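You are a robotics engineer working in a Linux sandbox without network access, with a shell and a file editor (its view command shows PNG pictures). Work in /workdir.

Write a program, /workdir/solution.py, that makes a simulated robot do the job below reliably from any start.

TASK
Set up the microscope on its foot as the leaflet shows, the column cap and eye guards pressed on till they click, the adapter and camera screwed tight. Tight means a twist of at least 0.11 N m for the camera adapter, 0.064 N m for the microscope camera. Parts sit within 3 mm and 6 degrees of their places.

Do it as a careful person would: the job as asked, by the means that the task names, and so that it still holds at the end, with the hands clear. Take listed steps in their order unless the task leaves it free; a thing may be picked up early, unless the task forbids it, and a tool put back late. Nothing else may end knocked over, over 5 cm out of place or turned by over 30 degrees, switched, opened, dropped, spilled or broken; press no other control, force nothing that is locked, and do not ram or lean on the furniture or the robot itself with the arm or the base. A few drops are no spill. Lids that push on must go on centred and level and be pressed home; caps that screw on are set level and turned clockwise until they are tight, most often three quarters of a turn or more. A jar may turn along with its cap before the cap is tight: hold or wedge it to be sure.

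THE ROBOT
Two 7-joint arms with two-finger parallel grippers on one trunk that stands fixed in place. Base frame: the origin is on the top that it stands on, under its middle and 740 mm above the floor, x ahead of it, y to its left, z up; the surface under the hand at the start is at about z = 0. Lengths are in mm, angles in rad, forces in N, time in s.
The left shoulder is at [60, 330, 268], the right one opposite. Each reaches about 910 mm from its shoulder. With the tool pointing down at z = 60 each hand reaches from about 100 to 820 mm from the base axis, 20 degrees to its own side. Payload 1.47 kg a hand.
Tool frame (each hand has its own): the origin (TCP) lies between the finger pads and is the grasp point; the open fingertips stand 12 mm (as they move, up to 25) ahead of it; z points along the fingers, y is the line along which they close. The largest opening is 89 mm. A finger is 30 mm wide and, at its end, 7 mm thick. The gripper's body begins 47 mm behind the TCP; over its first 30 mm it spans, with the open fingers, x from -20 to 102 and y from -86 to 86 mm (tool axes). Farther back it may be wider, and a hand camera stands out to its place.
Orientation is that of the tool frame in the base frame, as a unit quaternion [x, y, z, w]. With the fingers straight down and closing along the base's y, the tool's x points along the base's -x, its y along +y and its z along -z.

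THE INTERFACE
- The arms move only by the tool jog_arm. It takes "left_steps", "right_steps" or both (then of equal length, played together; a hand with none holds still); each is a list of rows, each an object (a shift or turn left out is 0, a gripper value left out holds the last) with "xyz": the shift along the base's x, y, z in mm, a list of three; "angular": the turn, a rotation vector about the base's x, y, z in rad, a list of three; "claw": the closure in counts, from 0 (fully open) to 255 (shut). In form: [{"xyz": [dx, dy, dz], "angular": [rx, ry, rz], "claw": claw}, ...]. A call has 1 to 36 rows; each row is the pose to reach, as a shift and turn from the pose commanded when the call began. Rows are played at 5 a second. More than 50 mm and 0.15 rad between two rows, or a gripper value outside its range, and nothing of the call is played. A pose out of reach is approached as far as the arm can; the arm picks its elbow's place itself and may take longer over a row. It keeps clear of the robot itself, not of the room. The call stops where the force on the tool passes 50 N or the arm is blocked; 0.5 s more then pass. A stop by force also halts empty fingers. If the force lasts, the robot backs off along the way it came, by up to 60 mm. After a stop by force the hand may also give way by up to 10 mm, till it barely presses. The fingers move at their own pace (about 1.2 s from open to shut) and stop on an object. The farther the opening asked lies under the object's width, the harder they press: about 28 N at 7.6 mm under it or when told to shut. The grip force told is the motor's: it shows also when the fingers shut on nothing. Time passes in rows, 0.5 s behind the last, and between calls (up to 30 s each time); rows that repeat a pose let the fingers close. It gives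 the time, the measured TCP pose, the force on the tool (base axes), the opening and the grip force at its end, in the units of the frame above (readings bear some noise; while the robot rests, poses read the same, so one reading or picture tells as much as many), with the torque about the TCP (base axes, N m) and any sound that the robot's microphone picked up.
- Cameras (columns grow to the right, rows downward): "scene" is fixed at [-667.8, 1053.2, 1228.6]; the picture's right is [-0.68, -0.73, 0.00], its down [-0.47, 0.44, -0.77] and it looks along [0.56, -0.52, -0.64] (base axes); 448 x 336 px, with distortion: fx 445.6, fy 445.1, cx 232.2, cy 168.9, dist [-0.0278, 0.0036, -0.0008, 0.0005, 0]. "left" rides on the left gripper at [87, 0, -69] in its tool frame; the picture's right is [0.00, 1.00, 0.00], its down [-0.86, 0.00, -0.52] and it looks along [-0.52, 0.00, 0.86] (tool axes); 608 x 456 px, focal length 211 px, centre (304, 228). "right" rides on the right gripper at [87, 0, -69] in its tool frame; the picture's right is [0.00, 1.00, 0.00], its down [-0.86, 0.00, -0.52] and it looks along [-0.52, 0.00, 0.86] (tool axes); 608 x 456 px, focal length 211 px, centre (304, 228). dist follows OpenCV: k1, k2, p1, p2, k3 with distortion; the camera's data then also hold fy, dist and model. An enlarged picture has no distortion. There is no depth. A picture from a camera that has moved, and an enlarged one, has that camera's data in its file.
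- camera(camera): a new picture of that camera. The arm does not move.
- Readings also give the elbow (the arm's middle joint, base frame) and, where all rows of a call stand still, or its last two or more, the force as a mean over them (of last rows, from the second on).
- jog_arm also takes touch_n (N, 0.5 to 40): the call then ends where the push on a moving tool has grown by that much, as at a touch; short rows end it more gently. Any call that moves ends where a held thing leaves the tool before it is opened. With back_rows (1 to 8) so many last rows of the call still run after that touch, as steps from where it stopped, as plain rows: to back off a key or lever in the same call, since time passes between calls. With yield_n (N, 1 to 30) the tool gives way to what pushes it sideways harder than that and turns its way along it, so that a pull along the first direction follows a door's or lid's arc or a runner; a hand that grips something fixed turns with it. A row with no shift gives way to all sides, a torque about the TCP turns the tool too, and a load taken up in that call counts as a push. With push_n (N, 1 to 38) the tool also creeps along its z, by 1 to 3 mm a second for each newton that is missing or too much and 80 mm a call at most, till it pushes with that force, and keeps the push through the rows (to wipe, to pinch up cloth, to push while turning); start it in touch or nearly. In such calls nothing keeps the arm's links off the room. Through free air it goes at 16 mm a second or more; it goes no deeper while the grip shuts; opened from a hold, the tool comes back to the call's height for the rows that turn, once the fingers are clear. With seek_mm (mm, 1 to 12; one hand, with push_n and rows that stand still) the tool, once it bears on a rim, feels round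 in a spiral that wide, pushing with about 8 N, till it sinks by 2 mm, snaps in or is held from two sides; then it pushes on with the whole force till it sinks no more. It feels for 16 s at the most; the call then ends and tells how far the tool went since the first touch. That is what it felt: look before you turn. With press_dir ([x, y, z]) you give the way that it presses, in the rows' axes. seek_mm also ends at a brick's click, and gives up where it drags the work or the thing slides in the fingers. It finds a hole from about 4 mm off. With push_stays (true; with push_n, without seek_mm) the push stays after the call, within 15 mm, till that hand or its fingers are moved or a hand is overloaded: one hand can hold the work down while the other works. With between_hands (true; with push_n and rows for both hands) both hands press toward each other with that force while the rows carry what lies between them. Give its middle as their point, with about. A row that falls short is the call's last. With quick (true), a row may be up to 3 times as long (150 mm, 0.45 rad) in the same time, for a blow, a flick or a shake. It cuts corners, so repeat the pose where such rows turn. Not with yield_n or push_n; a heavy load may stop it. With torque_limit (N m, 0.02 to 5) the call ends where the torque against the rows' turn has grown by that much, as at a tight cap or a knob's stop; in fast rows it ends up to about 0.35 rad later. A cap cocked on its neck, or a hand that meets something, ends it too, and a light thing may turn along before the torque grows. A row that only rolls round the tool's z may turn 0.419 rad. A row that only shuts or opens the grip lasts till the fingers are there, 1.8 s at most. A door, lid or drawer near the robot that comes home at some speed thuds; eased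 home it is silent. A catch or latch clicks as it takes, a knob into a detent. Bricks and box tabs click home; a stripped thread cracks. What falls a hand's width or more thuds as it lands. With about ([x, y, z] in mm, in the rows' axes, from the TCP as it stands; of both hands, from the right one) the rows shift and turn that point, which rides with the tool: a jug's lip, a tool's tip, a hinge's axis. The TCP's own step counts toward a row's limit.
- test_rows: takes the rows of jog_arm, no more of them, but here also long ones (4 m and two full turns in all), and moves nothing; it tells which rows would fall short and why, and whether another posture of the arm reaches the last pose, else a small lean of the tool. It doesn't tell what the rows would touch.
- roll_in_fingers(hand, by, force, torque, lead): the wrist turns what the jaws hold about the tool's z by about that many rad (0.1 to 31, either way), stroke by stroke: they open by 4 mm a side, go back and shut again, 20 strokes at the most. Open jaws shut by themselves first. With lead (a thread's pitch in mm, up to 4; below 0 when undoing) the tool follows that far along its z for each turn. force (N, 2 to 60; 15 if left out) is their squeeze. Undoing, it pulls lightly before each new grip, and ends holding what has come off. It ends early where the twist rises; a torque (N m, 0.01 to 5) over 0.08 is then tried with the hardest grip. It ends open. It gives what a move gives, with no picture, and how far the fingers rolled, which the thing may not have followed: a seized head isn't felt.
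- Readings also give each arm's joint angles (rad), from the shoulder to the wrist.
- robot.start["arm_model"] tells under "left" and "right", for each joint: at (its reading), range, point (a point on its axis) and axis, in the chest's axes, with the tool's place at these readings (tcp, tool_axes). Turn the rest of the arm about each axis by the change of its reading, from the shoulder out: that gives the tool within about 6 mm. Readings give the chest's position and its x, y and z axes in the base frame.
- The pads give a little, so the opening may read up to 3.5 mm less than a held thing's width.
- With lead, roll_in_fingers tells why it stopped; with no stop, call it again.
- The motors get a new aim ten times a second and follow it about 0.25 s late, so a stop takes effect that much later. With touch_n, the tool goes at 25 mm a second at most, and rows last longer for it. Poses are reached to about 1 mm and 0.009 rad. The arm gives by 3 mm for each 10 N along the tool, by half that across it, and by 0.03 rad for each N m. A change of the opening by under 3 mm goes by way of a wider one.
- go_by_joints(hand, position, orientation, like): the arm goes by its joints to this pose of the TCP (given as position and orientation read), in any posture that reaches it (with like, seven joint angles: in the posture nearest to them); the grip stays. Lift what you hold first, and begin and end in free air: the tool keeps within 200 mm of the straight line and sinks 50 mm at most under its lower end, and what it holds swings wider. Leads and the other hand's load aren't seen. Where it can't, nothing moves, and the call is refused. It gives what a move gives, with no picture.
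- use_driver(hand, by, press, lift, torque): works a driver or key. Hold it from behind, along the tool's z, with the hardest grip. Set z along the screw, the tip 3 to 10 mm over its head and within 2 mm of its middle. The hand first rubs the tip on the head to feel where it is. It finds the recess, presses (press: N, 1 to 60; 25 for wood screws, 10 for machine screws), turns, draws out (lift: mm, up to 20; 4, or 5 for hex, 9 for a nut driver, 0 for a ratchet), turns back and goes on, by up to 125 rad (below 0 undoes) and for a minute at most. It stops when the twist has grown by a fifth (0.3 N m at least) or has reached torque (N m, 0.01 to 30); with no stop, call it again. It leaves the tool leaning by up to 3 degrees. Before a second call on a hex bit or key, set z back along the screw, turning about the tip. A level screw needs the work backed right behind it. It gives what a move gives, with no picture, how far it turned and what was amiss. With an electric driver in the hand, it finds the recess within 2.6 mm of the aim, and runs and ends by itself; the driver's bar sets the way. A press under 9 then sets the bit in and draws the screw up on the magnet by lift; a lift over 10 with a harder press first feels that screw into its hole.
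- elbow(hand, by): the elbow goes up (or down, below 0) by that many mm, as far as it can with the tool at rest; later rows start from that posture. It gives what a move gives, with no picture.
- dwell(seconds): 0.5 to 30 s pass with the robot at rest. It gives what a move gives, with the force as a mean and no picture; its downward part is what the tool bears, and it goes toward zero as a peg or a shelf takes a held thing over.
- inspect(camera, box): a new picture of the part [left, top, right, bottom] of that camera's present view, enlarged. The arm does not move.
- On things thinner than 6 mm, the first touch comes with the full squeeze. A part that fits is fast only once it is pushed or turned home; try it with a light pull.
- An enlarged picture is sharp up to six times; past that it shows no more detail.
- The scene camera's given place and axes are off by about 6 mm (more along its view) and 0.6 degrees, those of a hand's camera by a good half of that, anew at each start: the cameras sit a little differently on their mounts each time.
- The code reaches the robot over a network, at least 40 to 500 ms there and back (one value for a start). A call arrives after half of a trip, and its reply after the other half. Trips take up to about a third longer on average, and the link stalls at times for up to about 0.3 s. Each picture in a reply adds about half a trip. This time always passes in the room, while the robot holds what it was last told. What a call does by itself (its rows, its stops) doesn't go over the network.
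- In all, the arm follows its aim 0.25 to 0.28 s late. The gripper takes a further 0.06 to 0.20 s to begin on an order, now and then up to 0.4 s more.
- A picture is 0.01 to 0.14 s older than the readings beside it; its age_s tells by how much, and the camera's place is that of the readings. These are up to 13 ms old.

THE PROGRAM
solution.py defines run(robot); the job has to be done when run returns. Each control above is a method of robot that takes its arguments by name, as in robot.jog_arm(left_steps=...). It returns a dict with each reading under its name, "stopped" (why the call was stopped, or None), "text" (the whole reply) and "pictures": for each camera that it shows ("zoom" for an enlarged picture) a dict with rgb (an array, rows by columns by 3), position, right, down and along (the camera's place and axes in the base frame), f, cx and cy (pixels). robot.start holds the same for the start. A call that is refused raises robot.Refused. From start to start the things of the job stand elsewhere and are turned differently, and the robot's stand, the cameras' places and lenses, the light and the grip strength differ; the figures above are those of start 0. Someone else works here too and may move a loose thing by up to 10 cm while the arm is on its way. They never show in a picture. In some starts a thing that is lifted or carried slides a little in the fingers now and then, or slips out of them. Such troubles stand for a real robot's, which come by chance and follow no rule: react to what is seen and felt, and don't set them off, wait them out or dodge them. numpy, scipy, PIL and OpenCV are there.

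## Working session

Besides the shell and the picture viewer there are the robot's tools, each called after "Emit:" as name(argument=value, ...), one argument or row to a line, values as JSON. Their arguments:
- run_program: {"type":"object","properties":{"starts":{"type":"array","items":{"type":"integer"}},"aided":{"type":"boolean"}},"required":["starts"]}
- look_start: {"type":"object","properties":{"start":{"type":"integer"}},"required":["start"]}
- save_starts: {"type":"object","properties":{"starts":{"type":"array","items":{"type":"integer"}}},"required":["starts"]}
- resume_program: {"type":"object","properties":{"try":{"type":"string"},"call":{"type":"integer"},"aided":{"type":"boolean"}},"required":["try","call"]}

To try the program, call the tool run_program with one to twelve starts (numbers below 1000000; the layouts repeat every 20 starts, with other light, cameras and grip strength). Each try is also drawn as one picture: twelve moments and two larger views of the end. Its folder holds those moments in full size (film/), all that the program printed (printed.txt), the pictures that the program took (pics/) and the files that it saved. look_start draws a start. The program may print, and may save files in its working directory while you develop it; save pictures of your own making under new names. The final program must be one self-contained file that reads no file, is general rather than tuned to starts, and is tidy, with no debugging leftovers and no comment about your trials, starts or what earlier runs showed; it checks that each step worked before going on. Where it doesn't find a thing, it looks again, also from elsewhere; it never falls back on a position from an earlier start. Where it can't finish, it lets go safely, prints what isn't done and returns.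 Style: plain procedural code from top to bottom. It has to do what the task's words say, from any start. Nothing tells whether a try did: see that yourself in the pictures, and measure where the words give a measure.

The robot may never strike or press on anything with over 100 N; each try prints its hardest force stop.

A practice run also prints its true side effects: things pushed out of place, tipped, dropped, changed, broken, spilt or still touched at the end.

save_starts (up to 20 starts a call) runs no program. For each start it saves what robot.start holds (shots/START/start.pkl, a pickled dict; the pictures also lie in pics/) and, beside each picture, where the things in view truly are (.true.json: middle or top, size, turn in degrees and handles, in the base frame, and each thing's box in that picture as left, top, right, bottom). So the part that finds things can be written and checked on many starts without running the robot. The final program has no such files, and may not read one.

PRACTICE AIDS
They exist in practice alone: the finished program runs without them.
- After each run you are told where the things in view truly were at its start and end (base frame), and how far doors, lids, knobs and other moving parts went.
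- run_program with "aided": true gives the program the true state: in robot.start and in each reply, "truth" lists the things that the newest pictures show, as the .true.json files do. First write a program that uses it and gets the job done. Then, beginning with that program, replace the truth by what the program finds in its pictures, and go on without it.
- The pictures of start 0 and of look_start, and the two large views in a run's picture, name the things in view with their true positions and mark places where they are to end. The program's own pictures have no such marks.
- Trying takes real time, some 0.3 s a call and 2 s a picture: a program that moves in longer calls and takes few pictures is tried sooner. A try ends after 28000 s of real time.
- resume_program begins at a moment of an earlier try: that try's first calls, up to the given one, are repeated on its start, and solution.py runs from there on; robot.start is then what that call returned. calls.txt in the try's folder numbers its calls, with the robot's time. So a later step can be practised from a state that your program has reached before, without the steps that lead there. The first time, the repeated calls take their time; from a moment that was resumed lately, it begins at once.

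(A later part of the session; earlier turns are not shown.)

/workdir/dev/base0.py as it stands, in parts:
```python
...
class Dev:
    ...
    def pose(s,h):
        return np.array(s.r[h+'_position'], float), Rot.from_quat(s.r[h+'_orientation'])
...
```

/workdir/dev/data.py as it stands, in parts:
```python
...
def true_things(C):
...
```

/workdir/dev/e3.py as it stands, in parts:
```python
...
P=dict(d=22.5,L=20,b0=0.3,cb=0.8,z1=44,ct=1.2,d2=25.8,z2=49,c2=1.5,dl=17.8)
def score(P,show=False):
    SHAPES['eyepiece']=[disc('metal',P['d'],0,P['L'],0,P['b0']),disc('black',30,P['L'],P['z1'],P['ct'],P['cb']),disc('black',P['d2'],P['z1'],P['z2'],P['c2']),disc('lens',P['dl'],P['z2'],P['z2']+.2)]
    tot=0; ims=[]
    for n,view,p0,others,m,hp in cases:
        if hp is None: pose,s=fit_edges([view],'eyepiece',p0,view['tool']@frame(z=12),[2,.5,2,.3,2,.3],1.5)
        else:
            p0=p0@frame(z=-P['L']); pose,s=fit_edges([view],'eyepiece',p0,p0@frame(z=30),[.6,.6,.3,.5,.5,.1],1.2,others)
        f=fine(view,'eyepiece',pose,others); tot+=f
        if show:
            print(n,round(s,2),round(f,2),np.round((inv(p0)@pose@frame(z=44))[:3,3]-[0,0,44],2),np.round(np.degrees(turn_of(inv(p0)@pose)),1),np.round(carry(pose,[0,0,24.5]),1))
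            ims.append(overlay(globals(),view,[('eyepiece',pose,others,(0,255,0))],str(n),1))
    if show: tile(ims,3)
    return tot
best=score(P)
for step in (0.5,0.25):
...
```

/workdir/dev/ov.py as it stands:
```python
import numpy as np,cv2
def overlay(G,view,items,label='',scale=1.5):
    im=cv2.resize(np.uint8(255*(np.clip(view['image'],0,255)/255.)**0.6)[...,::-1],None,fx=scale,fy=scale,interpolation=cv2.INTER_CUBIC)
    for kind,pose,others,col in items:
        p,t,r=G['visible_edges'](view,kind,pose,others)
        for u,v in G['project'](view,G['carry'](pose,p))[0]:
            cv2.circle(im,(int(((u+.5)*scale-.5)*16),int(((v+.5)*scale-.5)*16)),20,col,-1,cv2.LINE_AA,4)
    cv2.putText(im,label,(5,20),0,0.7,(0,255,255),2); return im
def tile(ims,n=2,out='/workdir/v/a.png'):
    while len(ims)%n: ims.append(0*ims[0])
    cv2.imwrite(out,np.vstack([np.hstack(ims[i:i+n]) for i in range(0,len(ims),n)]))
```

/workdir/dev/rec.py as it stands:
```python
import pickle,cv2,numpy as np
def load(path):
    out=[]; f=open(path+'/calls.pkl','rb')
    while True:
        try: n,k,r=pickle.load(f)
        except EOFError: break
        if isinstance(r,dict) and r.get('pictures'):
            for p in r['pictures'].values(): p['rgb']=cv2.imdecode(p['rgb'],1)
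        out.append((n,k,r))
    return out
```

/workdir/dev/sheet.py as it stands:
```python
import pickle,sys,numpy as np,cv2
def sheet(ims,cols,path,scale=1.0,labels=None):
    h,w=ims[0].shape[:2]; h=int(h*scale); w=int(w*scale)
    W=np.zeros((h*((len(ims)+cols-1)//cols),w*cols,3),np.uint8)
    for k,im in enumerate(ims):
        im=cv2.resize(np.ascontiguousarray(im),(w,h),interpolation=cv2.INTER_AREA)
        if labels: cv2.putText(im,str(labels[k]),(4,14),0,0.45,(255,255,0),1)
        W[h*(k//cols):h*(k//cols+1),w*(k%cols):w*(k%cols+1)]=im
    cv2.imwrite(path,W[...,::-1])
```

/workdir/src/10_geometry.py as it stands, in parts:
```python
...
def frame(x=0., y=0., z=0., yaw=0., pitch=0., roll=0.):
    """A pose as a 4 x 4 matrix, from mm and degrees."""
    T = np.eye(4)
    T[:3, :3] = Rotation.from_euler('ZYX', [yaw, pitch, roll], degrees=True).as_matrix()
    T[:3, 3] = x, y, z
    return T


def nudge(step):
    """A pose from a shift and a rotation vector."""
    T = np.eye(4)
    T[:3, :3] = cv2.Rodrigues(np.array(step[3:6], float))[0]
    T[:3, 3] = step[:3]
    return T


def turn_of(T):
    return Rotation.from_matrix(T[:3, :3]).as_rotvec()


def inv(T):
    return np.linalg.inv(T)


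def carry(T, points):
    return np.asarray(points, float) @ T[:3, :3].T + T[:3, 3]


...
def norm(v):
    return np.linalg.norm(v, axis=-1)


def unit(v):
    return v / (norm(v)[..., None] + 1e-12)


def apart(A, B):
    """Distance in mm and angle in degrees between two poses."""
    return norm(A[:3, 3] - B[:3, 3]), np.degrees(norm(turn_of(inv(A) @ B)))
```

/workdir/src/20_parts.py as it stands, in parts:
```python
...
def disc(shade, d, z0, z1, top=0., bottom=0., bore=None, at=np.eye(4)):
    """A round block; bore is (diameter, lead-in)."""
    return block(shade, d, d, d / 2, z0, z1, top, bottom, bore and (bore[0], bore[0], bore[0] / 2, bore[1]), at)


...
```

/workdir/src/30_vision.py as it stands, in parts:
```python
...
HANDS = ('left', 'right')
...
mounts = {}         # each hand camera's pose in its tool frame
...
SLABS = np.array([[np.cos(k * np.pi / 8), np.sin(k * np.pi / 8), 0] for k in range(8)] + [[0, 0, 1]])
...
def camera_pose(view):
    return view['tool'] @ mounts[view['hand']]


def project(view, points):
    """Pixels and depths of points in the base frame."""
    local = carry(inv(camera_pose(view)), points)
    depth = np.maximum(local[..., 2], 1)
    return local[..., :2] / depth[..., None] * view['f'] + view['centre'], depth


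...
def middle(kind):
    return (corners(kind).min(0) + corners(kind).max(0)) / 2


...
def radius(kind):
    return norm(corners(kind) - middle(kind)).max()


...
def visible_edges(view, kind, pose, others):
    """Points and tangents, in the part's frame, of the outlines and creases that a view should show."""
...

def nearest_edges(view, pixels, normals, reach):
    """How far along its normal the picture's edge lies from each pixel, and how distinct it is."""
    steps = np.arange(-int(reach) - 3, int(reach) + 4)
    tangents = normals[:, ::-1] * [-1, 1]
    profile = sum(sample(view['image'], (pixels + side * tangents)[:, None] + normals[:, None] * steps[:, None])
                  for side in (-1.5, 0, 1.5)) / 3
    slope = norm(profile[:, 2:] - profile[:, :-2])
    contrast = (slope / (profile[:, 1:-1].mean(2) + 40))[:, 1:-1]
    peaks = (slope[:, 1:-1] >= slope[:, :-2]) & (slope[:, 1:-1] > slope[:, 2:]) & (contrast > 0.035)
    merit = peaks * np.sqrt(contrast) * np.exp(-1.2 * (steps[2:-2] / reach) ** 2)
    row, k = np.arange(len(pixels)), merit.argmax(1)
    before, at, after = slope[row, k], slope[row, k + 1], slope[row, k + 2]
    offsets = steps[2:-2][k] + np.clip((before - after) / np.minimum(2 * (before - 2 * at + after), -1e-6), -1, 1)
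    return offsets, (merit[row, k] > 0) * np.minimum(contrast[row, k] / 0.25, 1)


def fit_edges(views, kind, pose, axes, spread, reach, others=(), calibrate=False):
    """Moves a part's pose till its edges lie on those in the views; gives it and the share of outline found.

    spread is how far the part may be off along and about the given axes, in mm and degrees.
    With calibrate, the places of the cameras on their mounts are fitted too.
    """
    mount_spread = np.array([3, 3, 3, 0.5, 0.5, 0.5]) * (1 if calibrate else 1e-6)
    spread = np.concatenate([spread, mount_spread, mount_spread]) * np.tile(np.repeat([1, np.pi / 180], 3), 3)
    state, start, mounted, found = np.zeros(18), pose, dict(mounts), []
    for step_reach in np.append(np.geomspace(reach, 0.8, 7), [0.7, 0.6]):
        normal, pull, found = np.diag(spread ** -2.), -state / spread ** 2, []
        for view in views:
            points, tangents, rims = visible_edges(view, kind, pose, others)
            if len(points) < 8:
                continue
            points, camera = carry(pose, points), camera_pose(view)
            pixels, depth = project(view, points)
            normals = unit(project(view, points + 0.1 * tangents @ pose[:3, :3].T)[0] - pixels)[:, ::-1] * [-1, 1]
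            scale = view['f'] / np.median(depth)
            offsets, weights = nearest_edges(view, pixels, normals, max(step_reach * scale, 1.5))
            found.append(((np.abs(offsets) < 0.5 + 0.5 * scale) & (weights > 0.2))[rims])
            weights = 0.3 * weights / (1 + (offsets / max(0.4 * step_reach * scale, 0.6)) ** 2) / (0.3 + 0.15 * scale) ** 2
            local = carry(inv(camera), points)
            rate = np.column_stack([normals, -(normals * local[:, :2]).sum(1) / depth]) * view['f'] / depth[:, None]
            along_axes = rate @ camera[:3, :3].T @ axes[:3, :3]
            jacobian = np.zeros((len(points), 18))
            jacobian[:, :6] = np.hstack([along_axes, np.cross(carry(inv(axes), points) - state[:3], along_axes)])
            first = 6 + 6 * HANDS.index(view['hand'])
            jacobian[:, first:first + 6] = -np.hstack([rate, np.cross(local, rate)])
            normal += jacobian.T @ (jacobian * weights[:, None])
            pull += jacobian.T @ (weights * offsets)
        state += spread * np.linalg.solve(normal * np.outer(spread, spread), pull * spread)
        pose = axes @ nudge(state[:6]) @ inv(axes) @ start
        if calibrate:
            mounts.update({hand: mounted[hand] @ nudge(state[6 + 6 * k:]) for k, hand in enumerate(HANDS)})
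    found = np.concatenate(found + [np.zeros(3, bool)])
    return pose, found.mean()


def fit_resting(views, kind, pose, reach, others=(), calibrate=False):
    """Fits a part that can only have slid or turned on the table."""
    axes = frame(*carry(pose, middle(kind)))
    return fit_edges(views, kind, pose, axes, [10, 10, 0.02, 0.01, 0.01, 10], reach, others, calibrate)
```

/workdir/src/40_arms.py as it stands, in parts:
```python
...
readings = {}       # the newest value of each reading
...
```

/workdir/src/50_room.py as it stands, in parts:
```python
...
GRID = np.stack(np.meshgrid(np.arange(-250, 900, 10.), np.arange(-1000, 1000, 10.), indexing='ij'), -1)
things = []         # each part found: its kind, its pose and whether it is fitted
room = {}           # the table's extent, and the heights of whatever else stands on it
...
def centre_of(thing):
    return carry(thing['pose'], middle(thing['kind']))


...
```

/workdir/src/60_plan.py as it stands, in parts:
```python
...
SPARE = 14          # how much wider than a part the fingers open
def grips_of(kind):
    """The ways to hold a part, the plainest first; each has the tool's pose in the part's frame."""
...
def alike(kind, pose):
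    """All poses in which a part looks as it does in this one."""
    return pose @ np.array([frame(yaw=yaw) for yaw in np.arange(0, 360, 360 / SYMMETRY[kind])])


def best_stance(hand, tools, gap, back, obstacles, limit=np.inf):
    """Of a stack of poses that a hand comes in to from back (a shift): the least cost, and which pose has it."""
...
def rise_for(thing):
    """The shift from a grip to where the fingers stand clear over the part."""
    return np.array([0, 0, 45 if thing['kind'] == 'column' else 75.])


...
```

```bash
cd /workdir && cat > dev/e4.py <<'EOF'
from data import *
L=pickle.load(open('dev/layouts.pkl','rb'))
readings.update(pickle.load(open('shots/0/start.pkl','rb')))
for n,kind,goal in ((12,'board',frame(0,-15,30.5)),(8,'head',frame(0,-15,185)),(3,'clamp',frame(0,-15,18)),(9,'clamp',frame(0,-15,18)),(19,'bracket',frame(0,80,114))):
    tr=true_things([(0,0,{'truth':L[n]})]); things[:]=[dict(kind=k,pose=T,fitted=k=='foot') for k,T in tr]
    bx=([T[0,3] for k,T in tr if k=='board']+[272])[0]
    room['table']=np.array([-100,bx+471,-900,900]); room['clutter']=np.zeros(GRID.shape[:2])
    foot=[t for t in things if t['kind']=='foot'][0]; thing=[t for t in things if t['kind']==kind][0]; others=[t for t in things if t is not thing]
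    print(n,kind,np.round(thing['pose'][:2,3]),np.round(np.degrees(turn_of(thing['pose'])[2])),[(t['kind'],np.round(t['pose'][:2,3]).tolist()) for t in others if norm(centre_of(t)-centre_of(thing))<170])
    for g in grips_of(kind):
        gap=min(89,g['width']+SPARE)
        print('  ',np.round(Rotation.from_matrix(g['tool'][:3,:3]).as_euler('ZYX',degrees=True)),[(h[0],'%.1f'%best_stance(h,alike(kind,thing['pose'])@g['tool'],gap,rise_for(thing),others)[0],'%.1f'%best_stance(h,alike(kind,foot['pose']@goal)@g['tool'],gap,np.array([0,0,20.]),others)[0]) for h in HANDS])
EOF
python dev/e4.py
```

```text
12 board [272. 205.] -90.0 [('lamp', [406.0, 126.0]), ('column', [340.0, 215.0]), ('sleeve', [348.0, 356.0]), ('cap', [200.0, 188.0])]
   [ -0.   0. 180.] [('l', 'inf', '0.0'), ('r', 'inf', '0.0')]
   [180.   0. 180.] [('l', 'inf', '0.0'), ('r', 'inf', '0.6')]
8 head [ 424. -428.] 71.0 [('zoom', [278.0, -473.0]), ('eyepiece', [501.0, -552.0])]
   [-90.   0. 180.] [('l', 'inf', '0.1'), ('r', '0.2', 'inf')]
   [ 90.   0. 180.] [('l', 'inf', '0.1'), ('r', 'inf', '0.0')]
   [-90. -15. 180.] [('l', 'inf', '0.7'), ('r', '1.0', 'inf')]
   [-90.  15. 180.] [('l', 'inf', '0.0'), ('r', '0.0', 'inf')]
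   [ 90. -15. 180.] [('l', 'inf', '0.0'), ('r', 'inf', '0.0')]
   [ 90.  15. 180.] [('l', 'inf', '0.7'), ('r', 'inf', '0.0')]
   [ -90.  -30. -180.] [('l', 'inf', 'inf'), ('r', 'inf', 'inf')]
   [ -90.   30. -180.] [('l', 'inf', '0.0'), ('r', '0.0', 'inf')]
   [ 90. -30. 180.] [('l', 'inf', '0.0'), ('r', 'inf', '0.2')]
   [ 90.  30. 180.] [('l', 'inf', 'inf'), ('r', 'inf', '0.0')]
   [ -90.  -45. -180.] [('l', 'inf', 'inf'), ('r', 'inf', 'inf')]
   [-90.  45. 180.] [('l', 'inf', '0.7'), ('r', '0.0', 'inf')]
   [ 90. -45. 180.] [('l', 'inf', '0.7'), ('r', 'inf', '8.9')]
   [ 90.  45. 180.] [('l', 'inf', 'inf'), ('r', 'inf', '0.0')]
3 clamp [169. 370.] -127.0 [('board', [272.0, 405.0])]
   [ -0.   0. 180.] [('l', 'inf', '0.7'), ('r', '114.8', '0.2')]
   [ -0. -15. 180.] [('l', '12.8', '0.4'), ('r', '208.3', '0.5')]
   [ -0.  15. 180.] [('l', '12.0', '0.3'), ('r', '206.7', '0.5')]
9 clamp [182. 330.] 104.0 [('board', [272.0, 305.0])]
   [ -0.   0. 180.] [('l', 'inf', '0.3'), ('r', '82.4', '0.3')]
   [ -0. -15. 180.] [('l', 'inf', '0.4'), ('r', '69.0', '0.5')]
   [ -0.  15. 180.] [('l', 'inf', '0.2'), ('r', '68.5', '0.2')]
19 bracket [262. 435.] -93.0 [('board', [272.0, 305.0])]
   [-90.   0. 180.] [('l', '5.4', '0.1'), ('r', 'inf', '0.0')]
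   [ 90.   0. 180.] [('l', '5.3', '0.0'), ('r', 'inf', '0.0')]
   [-90. -15. 180.] [('l', '1.0', '0.3'), ('r', 'inf', '0.0')]
   [-90.  15. 180.] [('l', 'inf', '0.0'), ('r', 'inf', '0.0')]
   [ 90. -15. 180.] [('l', 'inf', '0.0'), ('r', 'inf', '0.0')]
   [ 90.  15. 180.] [('l', '0.4', '0.0'), ('r', 'inf', '0.0')]
   [ -90.  -30. -180.] [('l', 'inf', '0.4'), ('r', 'inf', '0.0')]
   [ -90.   30. -180.] [('l', 'inf', '0.2'), ('r', 'inf', '0.0')]
   [ 90. -30. 180.] [('l', 'inf', '0.2'), ('r', 'inf', '0.1')]
   [ 90.  30. 180.] [('l', '0.1', '0.0'), ('r', 'inf', '0.0')]
   [ -90.  -45. -180.] [('l', 'inf', '0.5'), ('r', 'inf', '0.0')]
   [-90.  45. 180.] [('l', 'inf', '0.1'), ('r', 'inf', '0.0')]
   [ 90. -45. 180.] [('l', 'inf', '0.1'), ('r', 'inf', '0.1')]
   [ 90.  45. 180.] [('l', 'inf', '0.1'), ('r', 'inf', '0.0')]
```

```bash
cd /workdir && cat > dev/e5.py <<'EOF'
# how does a finer support separate right fits from wrong ones?
from data import *
import re
src=open('src/30_vision.py').read()
out=[]
for f in ('18','14'): out+=pickle.load(open('dev/rp_015_start%s.pkl'%f,'rb'))[0]
def variant(expr):
    s=src[src.index('def fit_edges'):src.index('def fit_resting')].replace("found.append(((np.abs(offsets) < 0.5 + 0.5 * scale) & (weights > 0.2))[rims])",expr)
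    g=dict(globals()); exec(s,g); return g['fit_edges']
V={'old':fit_edges,'tight':variant("found.append(((np.abs(offsets) < 0.7 + 0.2 * scale) & (weights > 0.2))[rims])"),
   'soft':variant("found.append(((weights > 0.2) * np.exp(-(offsets / (0.9 + 0.3 * scale)) ** 2))[rims])")}
rng=np.random.default_rng(0)
for what,n,view,thing,others,m in out:
    if what!='held': continue
    mounts.update(m); axes=view['tool']@frame(z=12); kind=thing['kind']; p0=view['tool']@thing['held']
    ref,_=fit_edges([view],kind,p0,axes,[4,.3,4,.2,5,.3],3)
    row='%d %-8s'%(n,kind)
    st=[axes@frame(rng.normal(0,3),0,rng.normal(0,5),pitch=rng.normal(0,7))@inv(axes)@ref for _ in range(6)]
    for name,f in V.items():
        r=f([view],kind,ref,axes,[4,.3,4,.2,5,.3],1.5)[1]
        res=[f([view],kind,p,axes,[6,.3,6,.2,10,.3],7) for p in st]
        bad=[s for p,s in res if apart(p,ref)[0]>1 or apart(p,ref)[1]>2]
        row+='  %s %.2f bad %d max %.2f'%(name,r,len(bad),max(bad,default=0))
    print(row)
EOF
time python dev/e5.py
```

```text
61 clamp     old 0.96 bad 4 max 0.65  tight 0.89 bad 4 max 0.50  soft 0.85 bad 4 max 0.54
79 board     old 0.97 bad 3 max 0.66  tight 0.97 bad 3 max 0.54  soft 0.91 bad 3 max 0.54
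99 lamp      old 0.96 bad 5 max 0.83  tight 0.91 bad 5 max 0.78  soft 0.86 bad 5 max 0.77
118 lamp      old 0.91 bad 3 max 0.87  tight 0.90 bad 3 max 0.78  soft 0.85 bad 3 max 0.75
137 column    old 0.97 bad 5 max 0.90  tight 0.93 bad 5 max 0.81  soft 0.92 bad 5 max 0.76
151 sleeve    old 0.97 bad 5 max 0.80  tight 0.96 bad 5 max 0.78  soft 0.89 bad 5 max 0.74
168 bracket   old 0.97 bad 2 max 0.58  tight 0.94 bad 2 max 0.41  soft 0.88 bad 2 max 0.42
187 cap       old 0.94 bad 4 max 0.94  tight 0.94 bad 4 max 0.83  soft 0.93 bad 4 max 0.77
205 zoom      old 0.91 bad 3 max 0.94  tight 0.82 bad 3 max 0.83  soft 0.80 bad 3 max 0.82
222 head      old 0.97 bad 5 max 0.82  tight 0.95 bad 5 max 0.55  soft 0.92 bad 5 max 0.61
240 eyepiece  old 0.96 bad 3 max 0.75  tight 0.96 bad 3 max 0.50  soft 0.90 bad 3 max 0.55
261 eyepiece  old 0.96 bad 3 max 0.64  tight 0.95 bad 3 max 0.46  soft 0.91 bad 3 max 0.48
279 guard     old 0.96 bad 4 max 0.76  tight 0.96 bad 4 max 0.65  soft 0.89 bad 4 max 0.62
297 guard     old 0.93 bad 4 max 0.57  tight 0.92 bad 4 max 0.39  soft 0.86 bad 4 max 0.41
316 adapter   old 0.86 bad 3 max 0.65  tight 0.76 bad 3 max 0.55  soft 0.77 bad 3 max 0.53
382 camera    old 0.97 bad 6 max 0.97  tight 0.75 bad 6 max 0.95  soft 0.79 bad 6 max 0.89
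59 clamp     old 0.96 bad 3 max 0.62  tight 0.89 bad 3 max 0.50  soft 0.83 bad 3 max 0.49
78 board     old 0.95 bad 3 max 0.75  tight 0.95 bad 3 max 0.53  soft 0.88 bad 3 max 0.56
94 lamp      old 0.88 bad 3 max 0.86  tight 0.88 bad 3 max 0.74  soft 0.86 bad 3 max 0.72
116 lamp      old 0.89 bad 5 max 0.93  tight 0.87 bad 5 max 0.84  soft 0.83 bad 5 max 0.80
136 column    old 0.95 bad 3 max 0.90  tight 0.94 bad 3 max 0.87  soft 0.92 bad 3 max 0.85
156 sleeve    old 0.93 bad 4 max 0.77  tight 0.93 bad 4 max 0.68  soft 0.84 bad 4 max 0.67
175 bracket   old 0.81 bad 3 max 0.49  tight 0.76 bad 3 max 0.42  soft 0.73 bad 3 max 0.42
199 cap       old 0.94 bad 4 max 0.75  tight 0.94 bad 4 max 0.53  soft 0.92 bad 4 max 0.53
217 zoom      old 0.88 bad 4 max 0.94  tight 0.80 bad 4 max 0.85  soft 0.79 bad 4 max 0.80
233 head      old 0.90 bad 1 max 0.48  tight 0.86 bad 1 max 0.37  soft 0.84 bad 1 max 0.38
251 eyepiece  old 0.91 bad 5 max 0.82  tight 0.89 bad 5 max 0.68  soft 0.85 bad 5 max 0.69
real	0m40.783s
user	0m40.255s
sys	0m0.613s
```

```bash
cd /workdir && python - <<'EOF'
s=open('src/30_vision.py').read()
s=s.replace("found.append(((np.abs(offsets) < 0.5 + 0.5 * scale) & (weights > 0.2))[rims])","found.append(((weights > 0.2) * np.exp(-(offsets / (0.9 + 0.3 * scale)) ** 2))[rims])")
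s=s.replace("found = np.concatenate(found + [np.zeros(3, bool)])","found = np.concatenate(found + [np.zeros(3)])")
s=s.replace('''            points, camera = carry(pose, points), camera_pose(view)
            pixels, depth = project(view, points)
            normals = unit(project(view, points + 0.1 * tangents @ pose[:3, :3].T)[0] - pixels)[:, ::-1] * [-1, 1]
''','''            pixels, depth, normals = edges_in_picture(view, pose, points, tangents)
            points, camera = carry(pose, points), camera_pose(view)
''')
s=s.replace('''def nearest_edges(''','''def edges_in_picture(view, pose, points, tangents):
    """Pixels, depths and normals of a part's edge points."""
    pixels, depth = project(view, carry(pose, points))
    return pixels, depth, unit(project(view, carry(pose, points + 0.1 * tangents))[0] - pixels)[:, ::-1] * [-1, 1]


def nearest_edges(''')
s+='''

def edge_strengths(view):
    """For each of eight directions, how distinct an edge runs across it at each pixel."""
    if 'edges' not in view:
        image = view['image']
        down, right = np.gradient(image, axis=(0, 1)) / (image.mean(2, keepdims=True) + 40)
        across = np.array([norm(right * x + down * y) for x, y, _ in np.float32(SLABS[:8])])
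        view['edges'] = np.clip((across - np.roll(across, 4, 0)) / 0.06, 0, 1)
    return view['edges']


def hunt_edges(view, kind, pose, axes, spread, others=()):
    """Like fit_edges, for a part that may be off by more than its edges lie apart: tries many poses first."""
    points, tangents, rims = visible_edges(view, kind, pose, others)
    if len(points) < 8:
        return pose, 0.
    chance, weights = np.random.default_rng(0), 1. + 2 * rims
    picks = chance.choice(len(points), 150, p=weights / weights.sum())
    _, depth, normals = edges_in_picture(view, pose, points[picks], tangents[picks])
    directions = np.round(np.arctan2(normals[:, 1], normals[:, 0]) * 8 / np.pi).astype(int) % 8
    points = carry(inv(axes) @ pose, points[picks])
    limits = np.multiply(spread, np.repeat([1, np.pi / 180], 3))
    steps = chance.normal(size=(6000, 6)) * limits
    for slack in (1.2, 0.7, 0.4):
        size = int(slack * view['f'] / np.median(depth)) * 2 + 1
        planes = np.array([np.pad(cv2.blur(cv2.dilate(plane, np.ones((size, size))), (size, size)), 1)
                           for plane in edge_strengths(view)])
        tried = points @ Rotation.from_rotvec(steps[:, 3:]).as_matrix().swapaxes(1, 2) + steps[:, None, :3]
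        u, v = np.moveaxis(np.clip(project(view, carry(axes, tried))[0] + 1.5, 0, [609, 457]).astype(int), -1, 0)
        best = steps[np.argsort(0.004 * norm(steps / limits) ** 2 - planes[directions, v, u].mean(1))[:100]]
        jitter = np.minimum(limits / 3, slack * np.repeat([1, 1 / radius(kind)], 3))
        steps = np.vstack([best, best.repeat(30, 0) + chance.normal(size=(3000, 6)) * jitter])
    starts = [np.zeros(6)]
    for step in best:
        if len(starts) < 5 and norm((step - starts) / jitter).min() > 4:
            starts.append(step)
    fits = [fit_edges([view], kind, axes @ nudge(step) @ inv(axes) @ pose, axes, np.divide(spread, 2), 1.5, others)
            for step in starts]
    return fits[np.argmax([fit[1] - 0.004 * norm(step / limits) ** 2 for fit, step in zip(fits, starts)])]
'''
open('src/30_vision.py','w').write(s)
EOF
cat > dev/e5.py <<'EOF'
from data import *
import time
out=pickle.load(open('dev/rp_015_start%s.pkl'%sys.argv[1],'rb'))[0]
rng=np.random.default_rng(0)
def eul(T): return '%s%s'%(np.round(T[:3,3],1),np.round(np.degrees(turn_of(T)),1))
for what,n,view,thing,others,m in out:
    if what!='held': continue
    mounts.update(m); axes=view['tool']@frame(z=12); kind=thing['kind']; p0=view['tool']@thing['held']
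    SP=[4,.4,6,.3,8,.5]; t=time.time()
    ref,r=hunt_edges(view,kind,p0,axes,SP); t=time.time()-t
    st=[axes@frame(rng.normal(0,3),0,rng.normal(0,5),pitch=rng.normal(0,7))@inv(axes)@ref for _ in range(6)]
    res=[hunt_edges(view,kind,p,axes,SP) for p in st]
    bad=[(round(apart(p@frame(*middle(kind)),ref@frame(*middle(kind)))[0],1),round(apart(p,ref)[1],1),round(s,2)) for p,s in res]
    bad=[tuple(map(float,b)) for b in bad if b[0]>1 or b[1]>2]
    print('%d %-8s %.2f %.1fs'%(n,kind,r,t),eul(inv(axes)@ref@inv(p0)@axes),bad,flush=True)
EOF
python dev/e5.py 18 > /tmp/a.txt & python dev/e5.py 14 > /tmp/b.txt; wait; cat /tmp/a.txt /tmp/b.txt
```

```text
61 clamp    0.85 0.9s [0.6 0.1 0.2][-0.1  0.   0.2] []
79 board    0.91 0.6s [-0.3  0.1  0.9][-0.  -0.6  0.1] []
99 lamp     0.85 0.7s [-0.3  0.3  0.4][0.1 0.1 0.1] []
118 lamp     0.85 0.7s [-0.6  0.3 -0.1][ 0.2  0.6 -0. ] []
137 column   0.93 1.0s [ 1.   0.3 -0.5][-0.  -0.1  0.1] [(1.3, 0.3, 0.93), (1.4, 0.3, 0.93)]
151 sleeve   0.91 0.6s [-0.5  0.2 -0.6][-0.2 -0.3  0.2] []
168 bracket  0.88 1.0s [0.8 0.2 0.2][0.1 0.1 0.1] []
187 cap      0.93 0.6s [-0.2  0.2  0.3][-0.1 -0.   0.3] []
205 zoom     0.82 0.8s [ 0.   0.2 -1.3][-0.2  0.8  0.2] []
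222 head     0.92 0.9s [ 1.   0.2 -0.3][ 0.  -0.4  0.5] []
240 eyepiece 0.90 0.7s [ 1.9  0.3 -1.3][ 0.4 -0.2  0.1] []
261 eyepiece 0.92 0.6s [1.3 0.1 0.1][ 0.  -0.4 -0.3] []
279 guard    0.89 0.5s [-0.9  0.1 -0.7][-0.2  0.1  0.3] []
297 guard    0.88 0.6s [-0.3  0.1 -0.1][-0.1 -0.8 -0.7] []
316 adapter  0.81 0.5s [ 0.8  0.1 -1.9][-0.   0.1  0. ] []
382 camera   0.79 0.6s [ 0.5  0.1 -1. ][-0.   0.3  0.1] []
59 clamp    0.83 0.9s [-0.2 -0.   0.5][ 0.   0.1 -0.1] []
78 board    0.89 0.7s [-0.5  0.4  0.4][-0.  -0.  -0.1] []
94 lamp     0.86 0.6s [-0.4  0.5 -0. ][ 0.1  1.2 -0. ] []
116 lamp     0.83 0.8s [ 0.2 -0.1  0.1][-0.1  1.1  0.1] []
136 column   0.93 0.7s [0.8 0.4 0.3][0.  0.1 0. ] []
156 sleeve   0.86 0.7s [-0.4  0.1  0.2][0.3 0.4 0.2] []
175 bracket  0.74 0.9s [ 1.1 -0.1 -1.3][0.2 0.8 0.1] []
199 cap      0.92 0.6s [-0.2  0.5  0.4][-0.1 -0.8 -0.1] []
217 zoom     0.81 0.8s [-0.7  0.5 -0.6][-0.3  0.2  0. ] []
233 head     0.84 0.9s [ 0.3  0.4 -1.3][-0.  -0.3  0.1] []
251 eyepiece 0.87 0.7s [ 1.5  0.5 -1.9][ 0.2 -0.3  0.3] []
```

```bash
cd /workdir && python - <<'EOF'
s=open('dev/e3.py').read()
s=s[:s.index('best=score(P)')].replace("disc('black',30,P['L']","disc('black',P['D'],P['L']")
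s+='''
for ch in (dict(d=22.7,D=30,d2=25.8,dl=17.3,z2=49),dict(d=23,D=30.2,d2=26,dl=17.6,z2=49),dict(d=23,D=30.3,d2=26,dl=17.6,z2=49.3),dict(d=23,D=30,d2=26,dl=18,z2=49.2,c2=1.2),dict(d=23,D=30.2,d2=26,dl=17.6,z2=49.2,z1=44.3,L=19.7)):
    Q=dict(P,b0=0.8,ct=0.8); Q.update(ch); print(ch); print(score(Q,True))
'''
open('dev/e3b.py','w').write(s)
EOF
python dev/e3b.py
```

```text
{'d': 22.7, 'D': 30, 'd2': 25.8, 'dl': 17.3, 'z2': 49}
240 0.9 0.6 [-0.32 -1.86  1.22] [ 0.2 -0.2 -0. ] [293.4 -20.7 274. ]
247 0.83 0.61 [-0.24 -0.98  0.43] [ 0.2  0.1 -0. ] [313.5 -23.4 248.1]
261 0.91 0.64 [-0.14 -1.33 -0.14] [ 0.4 -0.  -0. ] [299.4  42.  275.8]
268 0.83 0.59 [ 0.15 -0.89  0.5 ] [0.2 0.2 0. ] [314.1  41.9 248.3]
279 0.82 0.58 [-0.26 -1.36 -0.17] [0.2 0.2 0. ] [312.  -19.6 248.1]
297 0.88 0.58 [-0.4   0.09  0.06] [-0.  0. -0.] [315.1  41.6 248.7]
3.5861795123700544
{'d': 23, 'D': 30.2, 'd2': 26, 'dl': 17.6, 'z2': 49}
240 0.89 0.62 [-0.32 -1.42  0.88] [ 0.  -0.3 -0. ] [293.9 -20.7 273.9]
247 0.86 0.64 [-0.21 -0.71  0.11] [ 0.   0.1 -0. ] [313.9 -23.4 247.9]
261 0.91 0.63 [-0.13 -0.78 -0.56] [ 0.2 -0.   0. ] [300.   42.  275.7]
268 0.85 0.63 [ 0.14 -0.63  0.2 ] [-0.  0.  0.] [314.4  41.9 248.2]
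279 0.85 0.59 [-0.21 -1.24 -0.23] [ 0.3  0.1 -0. ] [312.1 -19.7 248.1]
297 0.87 0.58 [-0.27 -0.04  0.  ] [ 0.  0. -0.] [315.   41.5 248.6]
3.6841483406367397
{'d': 23, 'D': 30.3, 'd2': 26, 'dl': 17.6, 'z2': 49.3}
240 0.92 0.59 [-0.32 -1.    0.32] [ 0.  -0.3  0. ] [294.6 -20.7 273.7]
247 0.87 0.65 [-0.24 -0.68 -0.09] [ 0.2  0.1 -0. ] [314.1 -23.4 247.8]
261 0.91 0.6 [-0.12 -0.36 -1.12] [ 0.2 -0.   0. ] [300.7  42.  275.5]
268 0.86 0.64 [ 0.16 -0.6   0.01] [0.2 0.  0. ] [314.6  41.9 248.1]
279 0.8 0.48 [-0.2  -1.16 -0.19] [ 0.1  0.1 -0. ] [312.1 -19.7 248.2]
297 0.87 0.55 [-0.23 -0.09 -0.06] [-0.  -0.1  0. ] [315.   41.4 248.5]
3.5052943254684976
{'d': 23, 'D': 30, 'd2': 26, 'dl': 18, 'z2': 49.2, 'c2': 1.2}
240 0.9 0.54 [-0.36 -0.55 -0.04] [-0.7 -0.3  0. ] [295.  -20.7 273.5]
247 0.87 0.53 [-0.24 -0.6  -0.07] [-0.6  0.1 -0. ] [313.9 -23.4 247.7]
261 0.89 0.53 [-0.14  0.01 -1.37] [-0.5 -0.   0. ] [301.   42.  275.4]
268 0.86 0.53 [ 0.12 -0.49 -0.01] [-0.5  0.2  0. ] [314.5  42.  248. ]
279 0.84 0.48 [-0.24 -1.24 -0.17] [-0.1  0.3  0. ] [312.  -19.6 248.1]
297 0.89 0.53 [-0.37  0.08  0.06] [ 0.   0.1 -0. ] [315.1  41.6 248.7]
3.1409790601565173
{'d': 23, 'D': 30.2, 'd2': 26, 'dl': 17.6, 'z2': 49.2, 'z1': 44.3, 'L': 19.7}
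240 0.88 0.6 [-0.33 -1.21  0.54] [ 0.3 -0.3 -0. ] [294.4 -20.7 273.8]
247 0.86 0.64 [-0.24 -0.85 -0.09] [ 0.4  0.1 -0. ] [313.8 -23.4 248. ]
261 0.91 0.61 [-0.13 -0.57 -0.9 ] [ 0.5 -0.  -0. ] [300.5  42.  275.6]
268 0.85 0.62 [ 0.15 -0.77 -0.01] [0.4 0.  0. ] [314.4  41.9 248.3]
279 0.7 0.35 [-0.25 -0.98 -0.1 ] [-0.4  0.1  0. ] [311.9 -19.6 248.5]
297 0.85 0.52 [-0.41  0.11 -0.11] [-0.3 -0.3  0. ] [314.9  41.5 248.8]
3.343270042514228
```

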